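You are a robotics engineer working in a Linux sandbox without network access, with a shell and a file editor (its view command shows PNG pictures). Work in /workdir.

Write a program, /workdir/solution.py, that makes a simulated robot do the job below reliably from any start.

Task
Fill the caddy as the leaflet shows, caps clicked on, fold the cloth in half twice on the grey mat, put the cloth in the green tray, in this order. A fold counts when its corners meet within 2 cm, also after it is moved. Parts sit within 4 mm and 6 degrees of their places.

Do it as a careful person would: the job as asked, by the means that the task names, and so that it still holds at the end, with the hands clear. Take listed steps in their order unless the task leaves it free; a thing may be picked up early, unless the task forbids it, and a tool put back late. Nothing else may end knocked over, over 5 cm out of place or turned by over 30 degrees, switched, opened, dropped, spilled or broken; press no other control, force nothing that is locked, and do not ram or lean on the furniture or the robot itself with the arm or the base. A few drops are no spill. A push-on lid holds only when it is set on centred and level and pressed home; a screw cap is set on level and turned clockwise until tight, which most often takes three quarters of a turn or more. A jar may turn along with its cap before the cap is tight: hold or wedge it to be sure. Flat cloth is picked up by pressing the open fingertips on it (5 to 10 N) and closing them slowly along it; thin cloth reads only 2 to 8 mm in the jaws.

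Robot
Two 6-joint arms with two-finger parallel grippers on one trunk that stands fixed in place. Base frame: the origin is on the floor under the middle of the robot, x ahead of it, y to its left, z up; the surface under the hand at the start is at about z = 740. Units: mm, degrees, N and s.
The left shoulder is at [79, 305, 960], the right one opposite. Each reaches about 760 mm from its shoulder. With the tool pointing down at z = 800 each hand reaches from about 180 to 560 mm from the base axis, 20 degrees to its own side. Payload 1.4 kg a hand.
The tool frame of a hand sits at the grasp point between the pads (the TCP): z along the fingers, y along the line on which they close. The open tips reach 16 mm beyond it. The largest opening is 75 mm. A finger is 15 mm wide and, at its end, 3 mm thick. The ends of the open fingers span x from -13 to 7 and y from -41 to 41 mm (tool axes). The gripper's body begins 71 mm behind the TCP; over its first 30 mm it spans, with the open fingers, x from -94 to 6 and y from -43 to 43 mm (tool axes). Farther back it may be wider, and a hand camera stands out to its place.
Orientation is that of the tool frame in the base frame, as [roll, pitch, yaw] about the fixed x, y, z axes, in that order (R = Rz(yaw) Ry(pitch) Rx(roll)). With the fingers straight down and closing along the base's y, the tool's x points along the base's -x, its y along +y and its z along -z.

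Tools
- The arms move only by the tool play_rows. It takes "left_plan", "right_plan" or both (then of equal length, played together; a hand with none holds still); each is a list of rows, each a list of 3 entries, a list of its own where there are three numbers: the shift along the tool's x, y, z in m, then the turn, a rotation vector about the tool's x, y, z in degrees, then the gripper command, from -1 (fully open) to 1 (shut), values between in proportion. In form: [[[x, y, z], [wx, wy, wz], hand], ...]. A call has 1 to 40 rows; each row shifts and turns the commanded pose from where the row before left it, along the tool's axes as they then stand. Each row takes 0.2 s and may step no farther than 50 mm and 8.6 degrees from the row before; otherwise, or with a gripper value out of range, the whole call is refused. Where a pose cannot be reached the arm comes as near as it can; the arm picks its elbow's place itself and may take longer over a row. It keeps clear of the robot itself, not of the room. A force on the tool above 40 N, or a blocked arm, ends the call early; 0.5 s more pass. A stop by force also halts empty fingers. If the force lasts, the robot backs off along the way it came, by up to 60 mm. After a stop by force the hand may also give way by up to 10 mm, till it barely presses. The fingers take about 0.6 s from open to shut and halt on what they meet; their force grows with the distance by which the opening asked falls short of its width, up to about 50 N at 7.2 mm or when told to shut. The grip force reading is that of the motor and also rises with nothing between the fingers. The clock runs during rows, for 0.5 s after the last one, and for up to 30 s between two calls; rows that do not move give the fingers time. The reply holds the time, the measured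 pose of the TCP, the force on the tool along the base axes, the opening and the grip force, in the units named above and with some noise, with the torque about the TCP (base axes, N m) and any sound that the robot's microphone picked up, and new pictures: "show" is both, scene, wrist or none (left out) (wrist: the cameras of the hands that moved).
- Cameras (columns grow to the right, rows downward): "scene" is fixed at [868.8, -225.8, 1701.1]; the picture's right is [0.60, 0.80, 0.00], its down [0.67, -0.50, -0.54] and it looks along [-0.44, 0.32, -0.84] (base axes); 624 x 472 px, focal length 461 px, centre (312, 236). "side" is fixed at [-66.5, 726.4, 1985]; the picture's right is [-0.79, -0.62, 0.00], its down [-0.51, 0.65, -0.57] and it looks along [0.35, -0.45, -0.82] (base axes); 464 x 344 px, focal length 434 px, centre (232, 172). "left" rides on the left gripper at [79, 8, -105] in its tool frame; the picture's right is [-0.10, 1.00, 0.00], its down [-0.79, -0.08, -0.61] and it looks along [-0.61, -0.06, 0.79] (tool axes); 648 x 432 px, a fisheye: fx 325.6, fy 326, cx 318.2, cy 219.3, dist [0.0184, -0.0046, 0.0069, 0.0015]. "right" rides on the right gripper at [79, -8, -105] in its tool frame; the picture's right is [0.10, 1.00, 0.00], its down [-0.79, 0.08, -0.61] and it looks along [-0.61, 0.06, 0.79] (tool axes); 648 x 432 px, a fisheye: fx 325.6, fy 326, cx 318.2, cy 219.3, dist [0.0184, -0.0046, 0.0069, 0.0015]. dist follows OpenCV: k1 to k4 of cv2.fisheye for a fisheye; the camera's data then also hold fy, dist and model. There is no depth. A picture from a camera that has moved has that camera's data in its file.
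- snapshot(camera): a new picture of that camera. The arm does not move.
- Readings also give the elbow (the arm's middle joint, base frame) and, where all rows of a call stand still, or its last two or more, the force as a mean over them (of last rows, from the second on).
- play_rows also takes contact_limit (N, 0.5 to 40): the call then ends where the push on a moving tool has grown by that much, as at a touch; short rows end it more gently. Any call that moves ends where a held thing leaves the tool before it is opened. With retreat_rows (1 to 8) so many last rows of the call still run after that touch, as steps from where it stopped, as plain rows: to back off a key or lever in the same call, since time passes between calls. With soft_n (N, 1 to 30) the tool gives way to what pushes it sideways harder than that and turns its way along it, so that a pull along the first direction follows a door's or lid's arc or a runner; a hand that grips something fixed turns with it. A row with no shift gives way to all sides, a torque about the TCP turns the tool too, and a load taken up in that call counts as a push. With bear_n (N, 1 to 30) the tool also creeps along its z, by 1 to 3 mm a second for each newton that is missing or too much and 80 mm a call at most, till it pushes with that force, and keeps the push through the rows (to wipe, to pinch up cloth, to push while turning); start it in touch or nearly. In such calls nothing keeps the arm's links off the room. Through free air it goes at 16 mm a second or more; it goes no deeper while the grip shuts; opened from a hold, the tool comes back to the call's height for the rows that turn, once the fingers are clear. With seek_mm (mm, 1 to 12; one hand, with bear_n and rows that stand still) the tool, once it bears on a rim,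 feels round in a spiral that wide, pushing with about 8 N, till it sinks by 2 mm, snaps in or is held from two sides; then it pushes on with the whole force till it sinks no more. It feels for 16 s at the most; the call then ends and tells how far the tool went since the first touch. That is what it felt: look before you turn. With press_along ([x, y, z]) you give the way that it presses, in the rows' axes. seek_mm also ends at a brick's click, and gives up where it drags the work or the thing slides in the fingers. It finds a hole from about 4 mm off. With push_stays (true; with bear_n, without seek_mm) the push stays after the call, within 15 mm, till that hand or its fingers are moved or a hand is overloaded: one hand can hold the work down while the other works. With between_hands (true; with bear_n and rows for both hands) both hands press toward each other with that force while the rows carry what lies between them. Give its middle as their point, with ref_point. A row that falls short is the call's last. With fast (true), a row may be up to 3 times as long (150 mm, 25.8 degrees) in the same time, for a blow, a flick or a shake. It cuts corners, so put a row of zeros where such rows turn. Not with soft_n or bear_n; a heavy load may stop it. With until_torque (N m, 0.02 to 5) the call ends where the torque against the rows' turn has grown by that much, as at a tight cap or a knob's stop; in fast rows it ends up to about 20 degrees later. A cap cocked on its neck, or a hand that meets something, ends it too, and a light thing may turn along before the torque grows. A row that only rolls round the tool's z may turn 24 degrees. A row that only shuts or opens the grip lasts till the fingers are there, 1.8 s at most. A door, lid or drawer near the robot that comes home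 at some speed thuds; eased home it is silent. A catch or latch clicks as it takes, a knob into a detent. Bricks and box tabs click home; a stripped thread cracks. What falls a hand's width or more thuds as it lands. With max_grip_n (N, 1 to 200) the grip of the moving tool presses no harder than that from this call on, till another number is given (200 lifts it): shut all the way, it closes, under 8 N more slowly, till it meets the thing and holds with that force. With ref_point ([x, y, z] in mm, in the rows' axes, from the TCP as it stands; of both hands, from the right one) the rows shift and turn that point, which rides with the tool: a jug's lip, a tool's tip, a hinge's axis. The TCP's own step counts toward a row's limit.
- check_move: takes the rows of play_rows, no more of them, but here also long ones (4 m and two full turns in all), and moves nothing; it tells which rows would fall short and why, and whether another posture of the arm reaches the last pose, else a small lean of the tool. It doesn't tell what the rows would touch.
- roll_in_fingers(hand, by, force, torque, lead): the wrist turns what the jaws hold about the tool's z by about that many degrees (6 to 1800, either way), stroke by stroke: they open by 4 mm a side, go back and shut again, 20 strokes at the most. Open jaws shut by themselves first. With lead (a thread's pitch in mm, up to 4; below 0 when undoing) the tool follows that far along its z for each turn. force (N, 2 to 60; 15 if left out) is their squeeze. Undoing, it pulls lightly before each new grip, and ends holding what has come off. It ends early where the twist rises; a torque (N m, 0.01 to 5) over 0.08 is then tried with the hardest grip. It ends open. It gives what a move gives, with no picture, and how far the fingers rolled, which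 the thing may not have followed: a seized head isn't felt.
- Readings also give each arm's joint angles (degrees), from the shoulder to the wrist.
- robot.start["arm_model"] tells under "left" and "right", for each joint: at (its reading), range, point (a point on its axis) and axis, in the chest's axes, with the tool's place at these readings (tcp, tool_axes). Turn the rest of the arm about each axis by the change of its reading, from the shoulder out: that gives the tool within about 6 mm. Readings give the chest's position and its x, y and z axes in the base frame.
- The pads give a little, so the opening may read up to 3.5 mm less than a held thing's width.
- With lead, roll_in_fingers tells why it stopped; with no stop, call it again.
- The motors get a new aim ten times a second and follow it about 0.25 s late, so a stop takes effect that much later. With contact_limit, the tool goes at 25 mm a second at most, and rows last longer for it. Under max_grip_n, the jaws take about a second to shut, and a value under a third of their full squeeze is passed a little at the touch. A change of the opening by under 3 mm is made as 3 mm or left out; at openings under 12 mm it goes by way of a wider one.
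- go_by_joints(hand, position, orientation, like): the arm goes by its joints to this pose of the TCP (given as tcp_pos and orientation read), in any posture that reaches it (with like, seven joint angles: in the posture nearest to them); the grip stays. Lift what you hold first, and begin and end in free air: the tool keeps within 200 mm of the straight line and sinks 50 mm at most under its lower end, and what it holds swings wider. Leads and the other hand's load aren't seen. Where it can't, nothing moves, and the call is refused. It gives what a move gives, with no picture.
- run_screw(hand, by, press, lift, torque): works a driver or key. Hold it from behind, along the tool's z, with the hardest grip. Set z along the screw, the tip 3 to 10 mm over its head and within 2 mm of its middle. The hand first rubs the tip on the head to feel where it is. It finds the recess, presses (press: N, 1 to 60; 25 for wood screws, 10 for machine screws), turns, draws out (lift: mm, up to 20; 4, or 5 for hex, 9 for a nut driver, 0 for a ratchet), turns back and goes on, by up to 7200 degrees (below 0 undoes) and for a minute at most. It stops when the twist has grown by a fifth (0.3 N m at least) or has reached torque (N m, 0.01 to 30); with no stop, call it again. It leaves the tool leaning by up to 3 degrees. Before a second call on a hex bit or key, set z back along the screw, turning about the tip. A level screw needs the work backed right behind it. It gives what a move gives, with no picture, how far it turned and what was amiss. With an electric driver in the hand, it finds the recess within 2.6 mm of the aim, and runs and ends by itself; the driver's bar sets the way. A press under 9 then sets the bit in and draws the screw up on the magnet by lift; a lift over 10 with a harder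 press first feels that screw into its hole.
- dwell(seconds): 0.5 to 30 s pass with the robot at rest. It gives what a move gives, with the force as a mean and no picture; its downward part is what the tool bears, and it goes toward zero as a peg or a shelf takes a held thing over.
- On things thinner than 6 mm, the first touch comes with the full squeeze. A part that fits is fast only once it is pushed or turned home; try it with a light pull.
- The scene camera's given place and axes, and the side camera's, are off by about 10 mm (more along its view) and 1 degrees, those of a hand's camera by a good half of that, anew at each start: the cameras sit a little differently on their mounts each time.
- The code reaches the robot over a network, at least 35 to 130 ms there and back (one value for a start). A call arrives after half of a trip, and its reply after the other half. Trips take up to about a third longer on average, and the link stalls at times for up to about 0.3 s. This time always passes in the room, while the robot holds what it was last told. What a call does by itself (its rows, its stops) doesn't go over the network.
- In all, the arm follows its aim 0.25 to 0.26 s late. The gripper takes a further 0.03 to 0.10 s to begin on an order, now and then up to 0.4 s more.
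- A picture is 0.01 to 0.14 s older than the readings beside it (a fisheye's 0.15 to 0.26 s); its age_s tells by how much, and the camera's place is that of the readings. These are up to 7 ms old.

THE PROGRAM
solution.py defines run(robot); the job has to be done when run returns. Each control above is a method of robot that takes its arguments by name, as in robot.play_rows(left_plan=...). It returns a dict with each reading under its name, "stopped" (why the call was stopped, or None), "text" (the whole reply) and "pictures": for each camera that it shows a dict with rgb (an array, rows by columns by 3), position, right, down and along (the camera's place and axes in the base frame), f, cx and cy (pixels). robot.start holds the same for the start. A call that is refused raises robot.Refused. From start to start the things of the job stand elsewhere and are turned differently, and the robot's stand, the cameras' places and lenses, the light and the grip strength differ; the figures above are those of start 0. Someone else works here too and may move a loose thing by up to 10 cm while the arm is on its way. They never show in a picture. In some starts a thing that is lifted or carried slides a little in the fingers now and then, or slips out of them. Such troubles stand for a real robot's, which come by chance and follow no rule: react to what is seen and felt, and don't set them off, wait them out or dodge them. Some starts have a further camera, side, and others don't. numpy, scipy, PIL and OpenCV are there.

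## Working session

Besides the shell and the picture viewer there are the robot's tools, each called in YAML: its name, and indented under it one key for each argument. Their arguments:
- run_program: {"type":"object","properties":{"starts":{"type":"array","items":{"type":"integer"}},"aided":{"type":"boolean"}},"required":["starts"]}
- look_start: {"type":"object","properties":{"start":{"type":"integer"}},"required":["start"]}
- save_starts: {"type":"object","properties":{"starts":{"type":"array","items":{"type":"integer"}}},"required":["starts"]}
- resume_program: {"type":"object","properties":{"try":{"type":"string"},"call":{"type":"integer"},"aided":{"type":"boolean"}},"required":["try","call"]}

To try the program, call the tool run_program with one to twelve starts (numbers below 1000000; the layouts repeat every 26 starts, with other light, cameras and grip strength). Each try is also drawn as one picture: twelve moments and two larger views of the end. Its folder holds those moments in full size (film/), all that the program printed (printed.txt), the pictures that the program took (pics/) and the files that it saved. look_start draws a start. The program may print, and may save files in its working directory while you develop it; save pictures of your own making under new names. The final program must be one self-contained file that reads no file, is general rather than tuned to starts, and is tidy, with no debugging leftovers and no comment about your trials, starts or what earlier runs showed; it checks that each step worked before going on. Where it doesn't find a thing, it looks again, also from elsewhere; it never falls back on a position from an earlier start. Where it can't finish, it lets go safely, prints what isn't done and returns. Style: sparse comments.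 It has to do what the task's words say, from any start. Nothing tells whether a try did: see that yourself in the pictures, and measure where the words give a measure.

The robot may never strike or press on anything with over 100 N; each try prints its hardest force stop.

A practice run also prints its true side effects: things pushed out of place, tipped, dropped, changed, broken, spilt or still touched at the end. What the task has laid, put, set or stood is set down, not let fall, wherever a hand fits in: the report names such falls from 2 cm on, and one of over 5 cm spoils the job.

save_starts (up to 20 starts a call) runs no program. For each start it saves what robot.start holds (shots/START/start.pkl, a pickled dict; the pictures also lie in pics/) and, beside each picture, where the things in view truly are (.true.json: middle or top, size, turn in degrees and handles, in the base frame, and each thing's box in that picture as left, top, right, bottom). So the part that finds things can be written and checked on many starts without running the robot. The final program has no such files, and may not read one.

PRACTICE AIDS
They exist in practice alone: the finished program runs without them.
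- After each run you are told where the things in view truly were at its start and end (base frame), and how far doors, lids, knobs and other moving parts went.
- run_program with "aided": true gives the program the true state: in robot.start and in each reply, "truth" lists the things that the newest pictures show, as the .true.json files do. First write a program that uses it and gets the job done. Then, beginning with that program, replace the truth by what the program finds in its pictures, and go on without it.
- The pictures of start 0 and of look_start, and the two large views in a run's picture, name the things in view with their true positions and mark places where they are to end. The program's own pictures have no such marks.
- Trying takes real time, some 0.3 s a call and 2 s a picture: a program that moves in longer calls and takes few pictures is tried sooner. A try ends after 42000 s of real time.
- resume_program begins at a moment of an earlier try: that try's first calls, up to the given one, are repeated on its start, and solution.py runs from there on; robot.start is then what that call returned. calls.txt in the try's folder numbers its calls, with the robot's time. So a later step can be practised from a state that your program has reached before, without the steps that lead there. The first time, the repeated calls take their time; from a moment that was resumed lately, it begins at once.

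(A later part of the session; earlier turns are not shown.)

```bash
cd /workdir && ls src && wc -l src/* && cat var.sh && grep -n "def top_corner" -A48 src/l_pinch.py
```

```text
a_kin.py
b_shapes.py
c_arm.py
d_view.py
e_calib.py
f_things.py
g_motion.py
h_survey.py
i_plan.py
j_hands.py
k_caddy.py
l_pinch.py
m_cloth.py
n_run.py
   110 src/a_kin.py
   109 src/b_shapes.py
   148 src/c_arm.py
   178 src/d_view.py
   156 src/e_calib.py
   238 src/f_things.py
   146 src/g_motion.py
   105 src/h_survey.py
   195 src/i_plan.py
   330 src/j_hands.py
   158 src/k_caddy.py
   231 src/l_pinch.py
   388 src/m_cloth.py
    39 src/n_run.py
  2531 total
#!/bin/bash
# var.sh FROM 'variants' builds...
echo "$1" > tmp/from; echo "$2" > tmp/variants; rm -rf tmp/lock; mkdir tmp/lock; shift 2; python3 build.py "$@"
52:def top_corner(view, rough, out, radius):
53-    """The tip of the pack's top layer near a corner that points a way, by the shade along its edges; None if it is not seen."""
54-    grid = Map(-80, 25, -80, 25, .5)
55-    spots = rough + grid.spots(8) @ rot(2, 45 - bearing(out))
56-    colour, seen = sample(view.colour, view.pixels(spots)), view.sees(spots)
57-    shade, blue = np.log(colour.sum(-1) + .05), cv2.GaussianBlur(np.float32(tint(colour, 'cloth')), (0, 0), 1.5)
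58-    offsets = Map(-36, 36.1, -36, 36.1, .5).xy
59-    smear = lambda image, weight: cv2.filter2D(np.float32(image), -1, np.float32(share(weight)))
60-
61-    def edge(across, along):
62-        band = lambda image, at: smear(image, np.exp(-((across - at) / .8) ** 2 - (along / 4) ** 2))
63-        step = band(shade, -1.2) - band(shade, 1.2) - .3 * (band(shade, -4) - band(shade, 4))
64-        on_cloth = band(blue, 2.5) ** 2
65-        sure = (np.clip((step - .012) / .04, 0, 1) * on_cloth + .45 * (1 - on_cloth)) * band(blue, -2) ** 2 * (band(seen, 0) > .99)
66-        return smear(sure, np.exp(-(across / .6) ** 2 + along / 25) * (along < 0))
67-
68-    one, other = (np.max([edge(*np.moveaxis(axes @ rot(2, angle)[:2, :2], -1, 0)) for angle in range(-21, 22, 3)], 0) for axes in (offsets, offsets[..., ::-1]))
69-    score = (2 * np.sqrt(np.abs(one * other)) - .001 * grid.xy.sum(-1)) * (norm(grid.xy + radius / 4) < radius)
70-    return level(spots.reshape(-1, 3)[score.argmax()], rough[2]) if score.max() > .6 else None
71-
72-
73-def blueness(view, spots):
74-    """The share of the spots in sight that have the cloth's colour."""
75-    seen = view.sees(spots)
76-    return float(np.sum(tint(sample(view.colour, view.pixels(spots)), 'cloth') * seen) / max(seen.sum(), 1))
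77-
78-
79-class Pincher(Filler):
80-    """Picks up, carries and smooths cloth."""
81-
82-    def tip(self, arm):
83-        return (arm.tool() * Pose(TIP)).p
84-
85-    def off_mat(self, spot):
86-        return np.abs(self.mat.inv().carry(spot[None])[0, :2]).max() - MAT_HALF
87-
88-    def ground(self, spot):
89-        return MAT if self.off_mat(spot) < 4 else TABLE
90-
91-    def posture(self, arm, spot, way, facing, leans=LEANS, pitch=0., width=40., also=(), twists=(0,), apart=True, skip=(), lean=0.):
92-        """A pose that brings the fingertips to a spot, closing along the way, tilted and twisted as little as reach and room allow.
93-
94-        The same axes must also serve at the given shifts from the spot."""
95-        leaned, pitched, twisted = np.array(list(product(leans, range(-39, 64, 3), twists)), float).T
96-        R = turn(np.outer(twisted, UP)) @ turn(np.outer(-leaned, np.cross(UP, way))) @ aim(bearing(way) + 90 * facing, pitched)
97-        tools = Pose(spot - R @ TIP + 6.25 * np.abs(R[:, 2, :1]) * UP, R)
98-        cost = (leaned - lean) ** 2 + .4 * (pitched - pitch) ** 2 + .5 * twisted ** 2 + (twisted / 6.5) ** 4
99-        joints = [arm.joints(tools.shifted(shift)) for shift in [0 * UP, *also]]
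100-        good = np.nonzero(np.all([arm.slack(q) >= 4 for q in joints], 0))[0]
```

```bash
cd /workdir && cat t119.py; cat src/l_pinch.py | sed -n 1,51p
```

```text
from off import *
import collections
D=[d for d in pickle.load(open('tmp/tops.pkl','rb')) if norm(d['C'][d['hi'],:2])<45]
grid = Map(-80, 25, -80, 25, .5);offsets = Map(-36, 36.1, -36, 36.1, .5).xy
smear = lambda image, weight: cv2.filter2D(np.float32(image), -1, np.float32(share(weight)))
def grain(d):
    colour=d['colour'].astype(np.float32);shade=np.log(colour.sum(-1)+.05)
    return np.median(np.abs(cv2.GaussianBlur(shade,(0,0),2)-cv2.GaussianBlur(shade,(0,0),4))[(tint(colour,'cloth')>.9)&d['seen']])
def det(d,k):
    colour,seen=d['colour'].astype(np.float32),d['seen']
    shade, blue = np.log(colour.sum(-1) + .05)/k, cv2.GaussianBlur(np.float32(tint(colour, 'cloth')), (0, 0), 1.5)
    def edge(across, along):
        band = lambda image, at: smear(image, np.exp(-((across - at) / .8) ** 2 - (along / 4) ** 2)[50:-50,50:-50])
        step = band(shade, -1.2) - band(shade, 1.2) - .3 * (band(shade, -4) - band(shade, 4))
        on_cloth = band(blue, 2.5) ** 2
        sure = (np.clip((step - .012) / .04, 0, 1) * on_cloth + .45 * (1 - on_cloth)) * band(blue, -2) ** 2 * (band(seen, 0) > .99)
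        return smear(sure, np.exp(-(across / .6) ** 2 + along / 25) * (along < 0))
    one,other=[np.max([edge(*np.moveaxis(axes @ rot(2, angle)[:2, :2], -1, 0)) for angle in range(-21, 22, 3)], 0) for axes in (offsets, offsets[..., ::-1])]
    radius=20 if d['kind'] in('30','21') else 32
    score=(2*np.sqrt(np.abs(one*other))-.001*grid.xy.sum(-1))*(norm(grid.xy+radius/4)<radius)
    return round(norm(grid.xy.reshape(-1,2)[score.argmax()]-d['C'][d['hi'],:2])),round(float(score.max()),2)
G=collections.defaultdict(list)
for d in D: d['g']=grain(d)*1000;G[d['run'].split('start')[1]+d['kind'][0]].append(d['g'])
print(np.percentile([d['g'] for d in D],[5,25,50,75,90,97,100]),{k:round(float(np.median(v)),1) for k,v in G.items() if np.median(v)>np.percentile([d['g'] for d in D],88)})
for d in sorted(D,key=lambda d:-d['g'])[:24]: print(d['run'],d['kind'],'%.1f'%d['g'],[det(d,k) for k in (1,1.5,2.2)])
TIP = np.array([.75, 0, 16])
LEANS = range(-30, 61, 3)
HELD = 1.1
THICK = {1: 1.5, 2: 2.6, 4: 3.3}
PRESS = {1: (2, 8), 2: (1.5, 3.5), 4: (3.5, 10)}


def fingertip(R):
    """The lowest point of the shut fingers, in the tool's axes."""
    return TIP + np.multiply.outer(np.clip(R[..., 2, 0] / .1, -1, 1), [-6.25, 0, 0])


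def slant(tool):
    return float(np.degrees(np.arccos(-tool.R[2, 2])))


def within_reach(arm, tool):
    """The pose, tilted about the fingertips if the arm does not reach it otherwise."""
    tip = tool * Pose(TIP)
    tilts = np.outer(sorted(range(-20, 31, 2), key=abs), unit(np.cross(tip.p - SHOULDER[arm.side], UP)))
    tools = Pose(tip.p, turn(tilts) @ tip.R) * Pose(-TIP)
    return tools[int(np.argmax(arm.slack(arm.joints(tools)) > -3))]


def persist(move, *args, **options):
    """Goes on with a move during which the cloth may leave the fingers."""
    for _ in range(3):
        with suppress(Slipped):
            return move(*args, **options)


def level(spot, z=MAT):
    return np.r_[spot[:2], z]


def cloth_corner(views, rough, one, other, z, radius=40.):
    """Where the cloth's edges that face the two directions meet near a spot; None if that is out of sight."""
    grid = Map(rough[0] - 2 * radius, rough[0] + 2 * radius, rough[1] - 2 * radius, rough[1] + 2 * radius, 1.)
    layers = tint(grid.layers(views, z), 'cloth')
    blue = cv2.morphologyEx(np.uint8(cv2.GaussianBlur(np.float32(consensus(layers)), (0, 0), .8) > .5), cv2.MORPH_OPEN, np.ones((3, 3), np.uint8))
    _, labels, stats, _ = cv2.connectedComponentsWithStats(blue)
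    if stats[1:, 4].max(initial=0) < 500:
        return None
    points = grid.spots(z)[labels == 1 + stats[1:, 4].argmax()]
    tip = points[(points @ (one + other)).argmax()]
    near = points[norm(points - tip) < 20] - tip
    corner = tip + one * np.percentile(near @ one, 99.5) + other * np.percentile(near @ other, 99.5)
    unseen = np.isnan(layers).all(0)[norm(grid.xy - corner[:2]) < 5]
    return None if unseen.any() or norm((corner - rough)[:2]) > radius else level(corner)
```

```bash
cd /workdir && cat src/m_cloth.py
```

```text
SIDE = 308.
HAND = {'left': 1, 'right': -1}
PEEL = [(-178, 80, 50, 40), (-130, 98, 52, 5), (-66, 68, 46, -35), (-20, 20, 26, -45)]
WALL = Pose([-99.5, 0, 14])


class Folder(Pincher):
    """Folds the cloth and puts it into the tray."""

    def near_corners(self):
        """The left and the right corner of the edge that faces the robot."""
        views, (x, y, _) = [], self.mat.p
        for arm in self.arms * 3:
            views += self.tour(arm, self.on_mat(-80, 60 * HAND[arm.side]), 4)
            with suppress(Stuck):
                outline, cut = cloth_outline(views, Map(x - 260, x + 300, y - 320, y + 320, 2), MAT + 2)
                corners = corners_of(outline)
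                left, right = map(level, np.roll(corners, -np.argmax(corners @ [-1, 1]), 0)[:2])
                if not cut.any() and abs(norm(left - right) - SIDE) < 25:
                    self.park(arm)
                    return {self.left: left, self.right: right}
        raise Stuck('the cloth was not found lying open')

    def draw_in(self, corners):
        """Slides the cloth till its left corner lies clear of the mat's rim and within easy reach; tells whether it had to."""
        corner, left = corners[self.left], unit(corners[self.left] - corners[self.right])
        x, y, _ = (self.mat.inv() * Pose(corner)).p
        beyond = norm((corner - SHOULDER['left'])[:2]) - 505
        shift = self.on_mat(max(x, K('inx', -155)), max(y, min(y + beyond, 165))) - corner
        if norm(shift) < 20:
            return False
        spot = corner + K('iny', 130) * np.cross(left, UP) - 35 * left + THICK[1] * UP
        arm = min(self.arms, key=lambda arm: norm(spot - SHOULDER[arm.side]))
        self.pat(arm, spot, heading(0), K('inf', 3.5), shift)
        self.tell('drawn%.0f,%.0f' % tuple(shift[:2]), None, self.look(arm))  # dev
        self.park(arm)
        return True

    def holding(self, arm, spot, way, pitch=0., also=(), lean=0.):
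        """The pose that brings the held cloth to a spot."""
        pose = lambda shifts: self.posture(arm, spot, way, arm.facing, range(-60, 61, 3), pitch, 10, shifts, range(-40, 41, 10), False, lean=lean)
        with suppress(Stuck):
            return pose(also)
        return pose(())

    def pick(self, arm, corner, edges, depth, layers, facings):
        """Looks at a corner, whose edges face two ways, and scoops it up; returns its place and whether it is held."""
        def place():
            options = []
            for twist, facing in product(range(-40, 41, 8), facings):
                with suppress(Stuck):
                    way = rot(2, twist) @ -unit(sum(edges))
                    tool, width = self.astride(arm, corner, way, facing, depth, layers)
                    options.append((slant(tool) ** 2 + .7 * (layers * twist) ** 2 + 500 * (facing != facings[0]), facing, tool, way, width))
            if not options:
                raise Stuck('the cloth is out of reach')
            _, arm.facing, *stance = min(options, key=lambda option: option[0])
            return stance

        for aside in (0, 30, 0, -30, 0):
            tool, _, width = place()
            with suppress(Stuck):
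                self.hover(arm, tool.shifted(abs(aside) * UP - aside * level(tool.R[:, 0], 0)), width)
            view = self.look(arm)
            seen = cloth_corner([view], corner, *edges, self.ground(corner) + 2 * layers - 1, 60)
            self.tell('end ' + arm.side, seen, view)  # dev
            if seen is not None:
                miss = seen - corner
                corner = seen if layers == 1 else corner + miss * min(.4, 4 / max(norm(miss), 1))
                if not aside and (layers > 1 or norm(miss) < 15):
                    break
        facings = [arm.facing]
        tool, way, width = place()
        if jaw(width) != arm.grip:
            self.grip(arm, width)
        return corner, way, self.scoop(arm, tool, way, layers)

    def unroll(self, hinges, layers):
        """Sets the held pleats down, each at a spot and facing a way; the front finger lets go, and the rear one combs and presses them flat."""
        low, wide = 4 + 3 * layers, 42
        tools = {arm: self.holding(arm, spot + low * UP, way, also=[(norm(self.insets[arm]) + 6 + 4 * layers) * way], lean=K('lean', 6)) for arm, (spot, way) in hinges.items()}
        rears = {arm: TIP - [0, np.copysign(wide / 2, tools[arm].R[:, 1] @ way), 0] for arm, (_, way) in hinges.items()}

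        def poses(short, *ups):
            return {arm: [(tools[arm] * Pose(TIP - rears[arm])).shifted(max(norm(self.insets[arm]) - short, 0) * way + up * UP) for up in ups]
                    for arm, (_, way) in hinges.items()}

        persist(self.carry, {arm: [tool] for arm, tool in tools.items()}, free=False)
        for arm, tool in tools.items():
            persist(self.settle, arm, (tool * Pose(TIP)).p, TIP, 1.5, 2)
        self.tell('laid%.0f' % slant(tool)); self.rear('laid', hinges)  # dev
        comb = K('comb', 1) if layers > 1 else -2
        persist(self.play, {arm: [arm.order] for arm in hinges}, [jaw(13)])
        persist(self.carry, poses(np.inf, comb, comb), 6, wide)
        for arm, (tool,) in poses(np.inf, comb).items():
            self.settle(arm, (tool * Pose(rears[arm])).p, rears[arm], 1.5, 1)
        self.rear('open', hinges)  # dev
        for short in K('combs', (12,)) if layers > 1 else K('comb1', (19, 12)):
            self.carry(poses(short, comb, comb, 1 - low), 5, free=False)
            self.play({arm: np.linspace(arm.order, self.bearing_on(arm, -K('iron', 1.5) * UP, rears[arm]), 4)[1:] for arm in hinges})
            self.rear('iron', hinges)  # dev
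            self.carry(poses(short, 3, 3), 5, free=False)
        for arm in hinges:
            self.rise(arm)
        self.rear('up', hinges, layers > 1)  # dev

    def facings(self, arm, edge):
        """The ways round in which a hand may take its corner to lay it at an edge."""
        hand = arm.facing = HAND[arm.side]
        with suppress(Stuck):
            if slant(self.holding(arm, (edge * Pose([0, hand * SIDE / 2, 7])).p, edge.R @ heading(45 * hand))) < 25:
                return -hand, hand
        return [-hand]

    def take_corners(self, corners, edge):
        """Each hand takes a near corner and they pull the edge between them taut."""
        axes = rot(2, bearing(corners[self.left] - corners[self.right]) - 90)
        (ahead, left, _), insets = axes.T, {}
        for more in (0, 2, 4, 6, 12, 20):
            for arm in [arm for arm in self.arms if arm not in insets]:
                hand = HAND[arm.side]
                corners[arm], _, held = self.pick(arm, corners[arm], (-ahead, hand * left), K('h', 30.5) - 1.5 * hand + more, 1, self.facings(arm, edge))
                if held:
                    insets[arm] = level(arm.grasp - corners[arm], 0) @ axes
                else:
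                    self.rise(arm)
            if len(insets) == 2:
                down = {arm: arm.tool() for arm in self.arms}
                with suppress(Slipped):
                    self.carry({arm: [down[arm].shifted(30 * UP + HAND[arm.side] * left * shift) for shift in (0, 12)] for arm in self.arms}, free=False)
                log('   insets', *[v[:2].round() for v in insets.values()], 'span %.0f' % ((self.tip(self.left) - self.tip(self.right)) @ left))  # dev
                insets = {arm: inset for arm, inset in insets.items() if arm.opening > HELD + .15}
                if len(insets) == 2:
                    self.insets, self.span = insets, norm(self.tip(self.left) - self.tip(self.right))
                    return
                self.carry({arm: [down[arm].shifted((3 if arm in insets else 30) * UP)] for arm in self.arms})
        raise Stuck('a corner of the cloth could not be picked up')

    def site(self):
        """Where the cloth's far edge is to lie, and the arm that then best reaches both its ends."""
        options = []
        for arm, x, y, yaw in product(self.arms, (15, 0, -15, -30), (-8, 7, 22), (0, -10, 10)):
            edge = self.mat * flat(x, y, 0, yaw)
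            left, right = edge.carry(np.array([[0, SIDE / 2, 0], [0, -SIDE / 2, 0]]))
            tilt = lambda arm, spot, yaw, facing, *leans: slant(self.posture(arm, spot, edge.R @ heading(yaw), facing, *leans, width=60, twists=(-15, 0, 15)))
            cost = (x / 6) ** 4 + .3 * (y - 7) ** 2 + 2 * yaw ** 2 + 4 * max(445 - min(left[0], right[0]), 0) ** 2 + .7 * max(right[0] - 520, 0) ** 2
            with suppress(Stuck):
                if all(cost < option[0] for option in options):
                    tilts = np.array([tilt(self.left, left + 20 * heading(60), 45, -1), 2.5 * tilt(arm, left, -135, 1, [0]), tilt(arm, right, -45, 1)])
                    options.append((cost + tilts @ tilts, edge, arm))
        return min(options, key=lambda option: option[0], default=(0, self.mat, self.left))[1:]

    def far_corners(self, corners, radius):
        left = unit(corners[self.left] - corners[self.right])
        for arm in self.arms:
            view = self.look(arm)
            seen = cloth_corner([view], corners[arm], np.cross(left, UP), HAND[arm.side] * left, MAT + 1, radius)
            self.tell('far ' + arm.side, seen, view)  # dev
            corners[arm] = corners[arm] if seen is None else seen
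        log('  at', *(self.mat.inv().carry(np.array(list(corners.values())))[:, :2].round()))  # dev
        return Pose(sum(corners.values()) / 2, rot(2, bearing(corners[self.left] - corners[self.right]) - 90))

    def stretched(self, edge, back, up, yaw):
        """Where each hand holds its corner, and the way it faces, so far back and up from where the held edge is to lie."""
        middle = sum(self.insets.values())[1] / 2 - K('bias', 4)
        return {arm: ((edge * Pose([-back - self.insets[arm][0], middle + HAND[arm.side] * self.span / 2, up])).p,
                      edge.R @ heading(HAND[arm.side] * yaw)) for arm in self.arms}

    def spread(self, edge, *vias):
        self.carry({arm: [self.holding(arm, *self.stretched(edge, *via)[arm]) for via in vias] for arm in self.arms}, 12, free=False)

    def fold_once(self):
        """Both hands take the near corners, draw the cloth to the near part of the mat and lay them on the far ones."""
        self.fixtures[0] = box(-2000, 2000, -2000, 2000, 0, TABLE + 22)
        goal, self.peeler = self.site()
        log('   site', (self.mat.inv() * goal).p[:2], round(bearing(goal.R[:, 0])), self.peeler.side)  # dev
        corners = self.near_corners()
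        self.take_corners(self.near_corners() if self.draw_in(corners) else corners, goal)
        goal = goal * flat(-5, 6, 0, 5)
        corners = {arm: (goal * Pose([20, HAND[arm.side] * SIDE / 2, 0])).p for arm in self.arms}
        self.spread(goal, (50, 235, 0))
        miss = (goal.inv() * self.far_corners(corners, 70)).p
        self.spread(goal * flat(-np.clip(miss[0], 10, 70), -np.clip(miss[1], -30, 30), 0), (50, 235, 0), (105, 165, 0))
        self.spread(self.far_corners(corners, 70), (135, 130, 10), (65, 62, 32))
        edge = self.far_corners(corners, 40)
        self.spread(edge, (20, 22, 45))
        self.unroll(self.stretched(edge, K('short', 4), 0, 45), 1)
        self.ends = corners
        self.tell('opened')  # dev
        ahead, left, _ = edge.R.T
        self.even_up(self.right, corners[self.right], (ahead, -left), 3, 6.5, 1, np.outer(left, left))
        self.excess = np.clip(self.even_up(self.peeler, corners[self.left], (ahead, left), K('in1', 11), K('close1', 8), 1), 0, 8)

    def fold_again(self):
        """One hand peels the left end over: first toward the crease, which flips the end, then out to the right corners."""
        arm, corner, target = self.peeler, self.ends[self.left], self.ends[self.right]
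        across = unit(target - corner)
        ahead = np.cross(UP, across)
        self.park(self.other(arm))
        for depth in K('deep', (35, 39, 46)):
            corner, way, held = self.pick(arm, corner, (ahead, -across), depth, 2, [1])
            down = arm.tool()
            persist(self.carry, {arm: [down.shifted(22 * UP + 5 * way), self.holding(arm, level(arm.grasp + 42 * way, MAT + 38), way)]}, 12)
            view = self.look(arm)
            self.tell('raised', None, view)  # dev
            if held and not self.left_behind(view, corner + 25 * way, way):
                break
            persist(self.carry, {arm: [down.shifted(22 * UP + 9 * way), down.shifted(2 * UP + 6 * way)]}, 8, free=False)
            persist(self.carry, {arm: [down.shifted(4 * UP + way * (6 - depth / 2))]}, 5, depth)
            self.rise(arm)
            self.excess = min(self.excess + 4, 8)
        else:
            raise Stuck('the two left corners could not be picked up')
        inset = self.insets[arm] = level(arm.grasp - corner, 0)
        out = unit(ahead + across)
        hinge = target + (inset @ ahead + K('hx', -2)) * ahead - (inset @ across - K('hy', 0)) * across
        hinge -= out * (self.excess + np.interp(slant(self.holding(arm, hinge + 10 * UP, out)), [5, 15, 45], K('hu', [4, 8, 15])))
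        log('   inset %.0f %.0f excess %.0f' % (inset @ ahead, inset @ across, self.excess))  # dev
        self.carry({arm: [self.holding(arm, hinge + on * across - back * ahead + up * UP, rot(2, -yaw) @ across) for on, back, up, yaw in K('peel', PEEL)]}, K('step', 12))
        self.unroll({arm: (hinge, out)}, 2)
        self.even_up(self.right, target, (ahead, across), K('in2', -1) + self.excess / 2, K('close', 6), 3)
        self.stack = target, (ahead, across)

    def even_up(self, arm, corner, edges, inset, leeway, below, ways=np.eye(3)):
        """Slides the top layer till its tip lies so far inside the corner of the layers below; returns how much farther out it stays."""
        out, shift = unit(sum(edges)), 0 * UP
        self.park(self.other(arm))
        with suppress(Stuck):
            for tries_left in range(K('slides', 1) + below, -1, -1):
                view = self.watch(arm, corner - 15 * out)
                outmost, top = cloth_corner([view], corner, *edges, corner[2] + 3), top_corner(view, corner, out, 14 + 6 * below)
                self.tell('above', None, view); C = self.corners(); lo, hi = (2, 3) if norm(C[0] - C[1]) < 150 else (3, 0) if norm(C[3] - corner) < 100 else (2, 1)  # dev
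                uv = lambda p: None if p is None else (np.array([out, np.cross(UP, out)]) @ (p - C[lo])).round()  # dev
                log('    c%d%d' % (lo, hi), uv(corner), 'outmost', uv(outmost), 'top', uv(top), uv(C[hi])); top = level(C[hi], corner[2]) if K('truth', 0) else top  # dev
                outmost = corner if outmost is None else level(outmost, corner[2])
                if below == 1 and max(edges @ (outmost - corner)) > 3.5:
                    top = outmost
                if top is None:
                    break
                spare = max((outmost - corner) @ out - 6, 0) * (norm(outmost - top) > 8)
                shift = ways @ (corner + np.clip((top - corner) @ out, -inset - spare, -inset) * out - top)
                if norm(shift) < leeway or not tries_left:
                    break
                self.pat(arm, top - 28 * out + 4 * UP, out, K('fs', 1.), shift * min(1, 18 / norm(shift)))
        return -shift @ out

    def left_behind(self, view, corner, inward, share=.5):
        """Tells whether a picture still shows cloth where a corner lay."""
        spots = corner + np.concatenate([depth * rot(2, np.arange(-30, 31, 10)) @ unit(inward) for depth in (12, 15, 18)])
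        log('   blue %.2f' % blueness(view, spots), view.sees(spots).sum())  # dev
        return blueness(view, spots) > share

    def tray_place(self):
        return flat(*self.tray.pose.p[:2], TABLE, (bearing(self.tray.pose.R[:, 0]) + 45) % 90 - 45)

    def tray_grip(self, place, goal):
        """The poses in which the right hand holds the tray's near wall before and after it has slid, and turned as far as may be."""
        arm, options, shift = self.right, [], goal.p - place.p
        for facing in (1, -1):
            with suppress(Stuck):
                tool = self.posture(arm, (place * WALL).p, place.R[:, 0], facing, also=[40 * UP, 1.1 * shift, shift + 40 * UP], width=26, skip=[self.tray])
                for part in (1, .5, 0):
                    end = Pose(goal.p, rot(2, part * bearing(goal.R[:, 0] @ place.R)) @ place.R) * place.inv() * tool
                    options += [(slant(tool) - 60 * part - 5 * facing, tool, end)] * bool(arm.slack(arm.joints(end)) > 2)
        if not options:
            raise Stuck('the tray is out of reach')
        return min(options, key=lambda option: option[0])[1:]

    def shift_tray(self, goal):
        arm = self.right
        for attempt in range(5):
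            self.park(self.left)
            place = self.tray_place()
            if norm(goal.p - place.p) < 22 + 2 * attempt and abs(bearing(goal.R[:, 0] @ place.R)) < 11 + 3 * attempt:
                return
            tool, end = self.tray_grip(place, goal)
            self.grip(arm, 26)
            self.travel(arm, arm.joints(tool * Pose(-35 * UP)))
            self.settle(arm, (tool * Pose(TIP - 30 * UP)).p, TIP, 2)
            with suppress(Halted):
                self.glide(arm, tool, 10)
                self.grip(arm, 0, 6, max_grip_n=12)
                self.glide(arm, end, 8, False)
            self.tray.pose = (end * tool.inv() * self.tray.pose).shifted(level(self.tip(arm) - (end * Pose(TIP)).p, 0))
            self.grip(arm, 26)
            self.glide(arm, arm.tool() * Pose(-40 * UP))
            self.find(self.tray)
            log('   tray tilt %.0f' % slant(tool), (self.tray_place().p - goal.p)[:2].round(), '%.0f -> %.0f (%.0f)' % tuple(bearing(p.R[:, 0]) for p in (place, self.tray_place(), goal)))  # dev
        raise Stuck('the tray could not be slid along')

    def dock(self, corner):
        """A place for the tray beside the mat, within reach and with its diagonal toward the pack."""
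        y = self.on_mat(0, -322)[1]
        easy, utmost = SHOULDER['right'][0] + np.sqrt(np.square([490, 512]) - (y - SHOULDER['right'][1]) ** 2)
        x = np.clip(self.tray.pose.p[0], min(corner[0] + 70, easy), np.clip(corner[0] + 70, easy, utmost))
        return flat(x, y, TABLE, np.clip(.4 * (bearing([x, y] - corner[:2]) + 45), -14, 0))

    def trailing(self, spot, way, vias):
        """Poses, so far back and up from a spot, in which the right hand holds the corners along the slope of the pack behind them."""
        return [self.holding(self.right, spot - back * way + up * UP, np.cross(UP, way), pitch=K('pitch', 27) + up * K('slope', .25)) for back, up in vias]

    def all_lifted(self, corner, edges):
        """The left camera looks under the lifted corners for one that has stayed."""
        out, stayed = unit(sum(edges)), False
        with suppress(Stuck):
            view = self.watch(self.left, corner, 80 * edges[0] - 330 * edges[1] + 250 * UP)
            self.tell('lifted', None, view)  # dev
            stayed = self.left_behind(view, corner - 3 * out, rot(2, -12) @ -out, .8)
        self.park(self.left)
        return not stayed

    def nip(self, corner, edges):
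        """The right hand takes the very tips of the corners between its fingers, which twists them but leaves no crease."""
        arm, out = self.right, unit(sum(edges))
        arm.facing = -1
        grip = lambda spot, width: self.posture(arm, spot, np.cross(UP, out), -1, [0], K('pitch', 27), width, [40 * UP], (0, -8, 8, -16, 16))
        for depth, force in zip(K('d', (6, 9, 12, 16)), K('fn', (3.5, 6, 8, 8))):
            self.hover(arm, grip(corner - depth * out, 70), 70)
            view = self.look(arm)
            outmost = cloth_corner([view], corner, *edges, MAT + 5)
            self.tell('stack', [corner] + [outmost] * (outmost is not None), view)  # dev
            outmost = corner if outmost is None else outmost
            spot = corner - depth * out
            width = np.clip(26 + 2.83 * max(edges @ (outmost - spot)), 50, 72)
            self.grip(arm, width)
            if self.straddle(arm, grip(spot, width), force):
                self.tell('gripped')  # dev
                down, lift = arm.tool(), self.trailing(level(self.tip(arm)), out, K('lift', [(0, 20), (6, 45), (20, 70)]))
                with suppress(Slipped):
                    self.carry({arm: lift}, 8)
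                    if arm.opening > HELD and self.all_lifted(corner, edges):
                        return
                    self.carry({arm: lift[::-1] + [down.shifted(2 * UP)]}, 8, free=False)
            self.carry({arm: [arm.tool()] * 4}, 5, 45)
            self.rise(arm)
        raise Stuck('the corners of the pack could not be picked up')

    def tow(self):
        """Draws the pack low over the rim into the tray, so that the upper layers ride along, and lets go."""
        arm, start, tray = self.right, level(self.tip(self.right), TABLE + 4), self.tray_place()
        way = tray.R @ heading(-45)
        skew = bearing(tray.p + 112 * way - start) - bearing(way)
        spot = level(tray.p + K('corner', 110) * rot(2, np.clip(skew / 4, -3, 3)) @ way, TABLE + 4)
        last, high = rot(2, -skew / 3) @ way, K('high', 75)
        first = spot - 105 * last - start
        log('   drape skew %.0f' % skew, 'tilt %.0f' % slant(self.trailing(spot, way, [(0, 7)])[0]))  # dev
        self.carry({arm: self.trailing(start, unit(first), [(-25, high), (20 - norm(first), high)])
                    + self.trailing(spot, last, [(85, high - 15), (30, 35)]) + self.trailing(spot, way, [(0, K('drop', 7))])}, 12)
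        self.turned = rot(2, bearing(way) + skew / 4 + 45)  # dev
        self.tell('down')  # dev
        self.grip(arm, 28)
        spot = level(self.tip(arm), TABLE + 4)
        self.carry({arm: self.trailing(spot, way, [(0, 22), (0, 57)])})
        self.tell('freed')  # dev
        return spot, way

    def flatten(self, corner, out):
        """Pats the corners down if they stand up, which shows from a slant, and evens them up."""
        edges = rot(2, np.array([45, -45])) @ out
        for back in K('pats', (20, 12)):
            views = [self.watch(self.right, corner, offset) for offset in (170 * (UP - out), 200 * UP)]
            tips = [cloth_corner([view], corner + 20 * out, *edges, corner[2], 70) for view in views]
            self.tell('aslant', None, views[0])  # dev
            if tips[1] is None:
                return
            tips[0] = corner + 60 * out if tips[0] is None else tips[0]
            slopes = [(tip - view.pose.p) @ out / (view.pose.p - corner)[2] for tip, view in zip(tips, views)]
            height = (tips[1] - tips[0]) @ out / (slopes[1] - slopes[0])
            log('    height %.0f' % height, (self.corners()[[2, 1, 0, 3], 2] - corner[2]).round())  # dev
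            if height < K('stand', 17):
                self.even_up(self.right, level(tips[1], corner[2]), edges, K('in3', 6), K('close3', 11), 3)
                return
            self.pat(self.right, corner - back * out + 3 * UP, out)
            self.tell('patted')  # dev

    def stow(self):
        """The right hand draws the tray within reach, tows the pack into it and slides it back."""
        corner, edges = self.stack
        self.find(self.tray)
        home = self.tray_place()
        self.shift_tray(self.dock(corner))
        self.nip(corner, edges)
        corner, out = self.tow()
        with suppress(Stuck):
            self.flatten(corner, out)
        self.shift_tray(home)
        if blueness(self.find(self.tray), self.tray.pose.carry(circle(0, 0, 8, 45))) < .8:
            raise Stuck('the cloth does not lie in the tray')
```

```bash
cd /workdir && cat > tmp/e.py <<'EOF'
from ed import *
sub('src/l_pinch.py',"""    offsets = Map(-36, 36.1, -36, 36.1, .5).xy
""","""    grain = np.abs(cv2.GaussianBlur(shade, (0, 0), 2) - cv2.GaussianBlur(shade, (0, 0), 4))[(blue > .9) & seen]
    shade /= np.clip(np.median(np.r_[grain, 0]) / .0065, 1, 1.8)
    offsets = Map(-36, 36.1, -36, 36.1, .5).xy
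""")
sub('src/l_pinch.py',"(along / 4) ** 2))\n","(along / 4) ** 2)[50:-50, 50:-50])\n")
EOF
PYTHONPATH=. python3 tmp/e.py && sed -n 52,73p src/l_pinch.py && ./var.sh none "[dict()]" dbg cdbg full && python3 -c "import ast;ast.parse(open('solution.py').read())"; grep -n "def sample" -A8 src/d_view.py
```

```text
def top_corner(view, rough, out, radius):
    """The tip of the pack's top layer near a corner that points a way, by the shade along its edges; None if it is not seen."""
    grid = Map(-80, 25, -80, 25, .5)
    spots = rough + grid.spots(8) @ rot(2, 45 - bearing(out))
    colour, seen = sample(view.colour, view.pixels(spots)), view.sees(spots)
    shade, blue = np.log(colour.sum(-1) + .05), cv2.GaussianBlur(np.float32(tint(colour, 'cloth')), (0, 0), 1.5)
    grain = np.abs(cv2.GaussianBlur(shade, (0, 0), 2) - cv2.GaussianBlur(shade, (0, 0), 4))[(blue > .9) & seen]
    shade /= np.clip(np.median(np.r_[grain, 0]) / .0065, 1, 1.8)
    offsets = Map(-36, 36.1, -36, 36.1, .5).xy
    smear = lambda image, weight: cv2.filter2D(np.float32(image), -1, np.float32(share(weight)))

    def edge(across, along):
        band = lambda image, at: smear(image, np.exp(-((across - at) / .8) ** 2 - (along / 4) ** 2)[50:-50, 50:-50])
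        step = band(shade, -1.2) - band(shade, 1.2) - .3 * (band(shade, -4) - band(shade, 4))
        on_cloth = band(blue, 2.5) ** 2
        sure = (np.clip((step - .012) / .04, 0, 1) * on_cloth + .45 * (1 - on_cloth)) * band(blue, -2) ** 2 * (band(seen, 0) > .99)
        return smear(sure, np.exp(-(across / .6) ** 2 + along / 25) * (along < 0))

    one, other = (np.max([edge(*np.moveaxis(axes @ rot(2, angle)[:2, :2], -1, 0)) for angle in range(-21, 22, 3)], 0) for axes in (offsets, offsets[..., ::-1]))
    score = (2 * np.sqrt(np.abs(one * other)) - .001 * grid.xy.sum(-1)) * (norm(grid.xy + radius / 4) < radius)
    return level(spots.reshape(-1, 3)[score.argmax()], rough[2]) if score.max() > .6 else None

23:def sample(image, uv):
24-    flat_ = uv.reshape(-1, 2).astype(np.float32)
25-    padded = np.r_[flat_, np.zeros((-len(flat_) % 512 + 512, 2), np.float32)].reshape(-1, 512, 2)
26-    values = cv2.remap(image, padded, None, cv2.INTER_LINEAR)
27-    return values.reshape((-1,) + image.shape[2:])[:len(flat_)].reshape(uv.shape[:-1] + image.shape[2:])
28-
29-
30-class View:
31-    """A picture from a hand's camera, with the arm's state when it was taken."""
```

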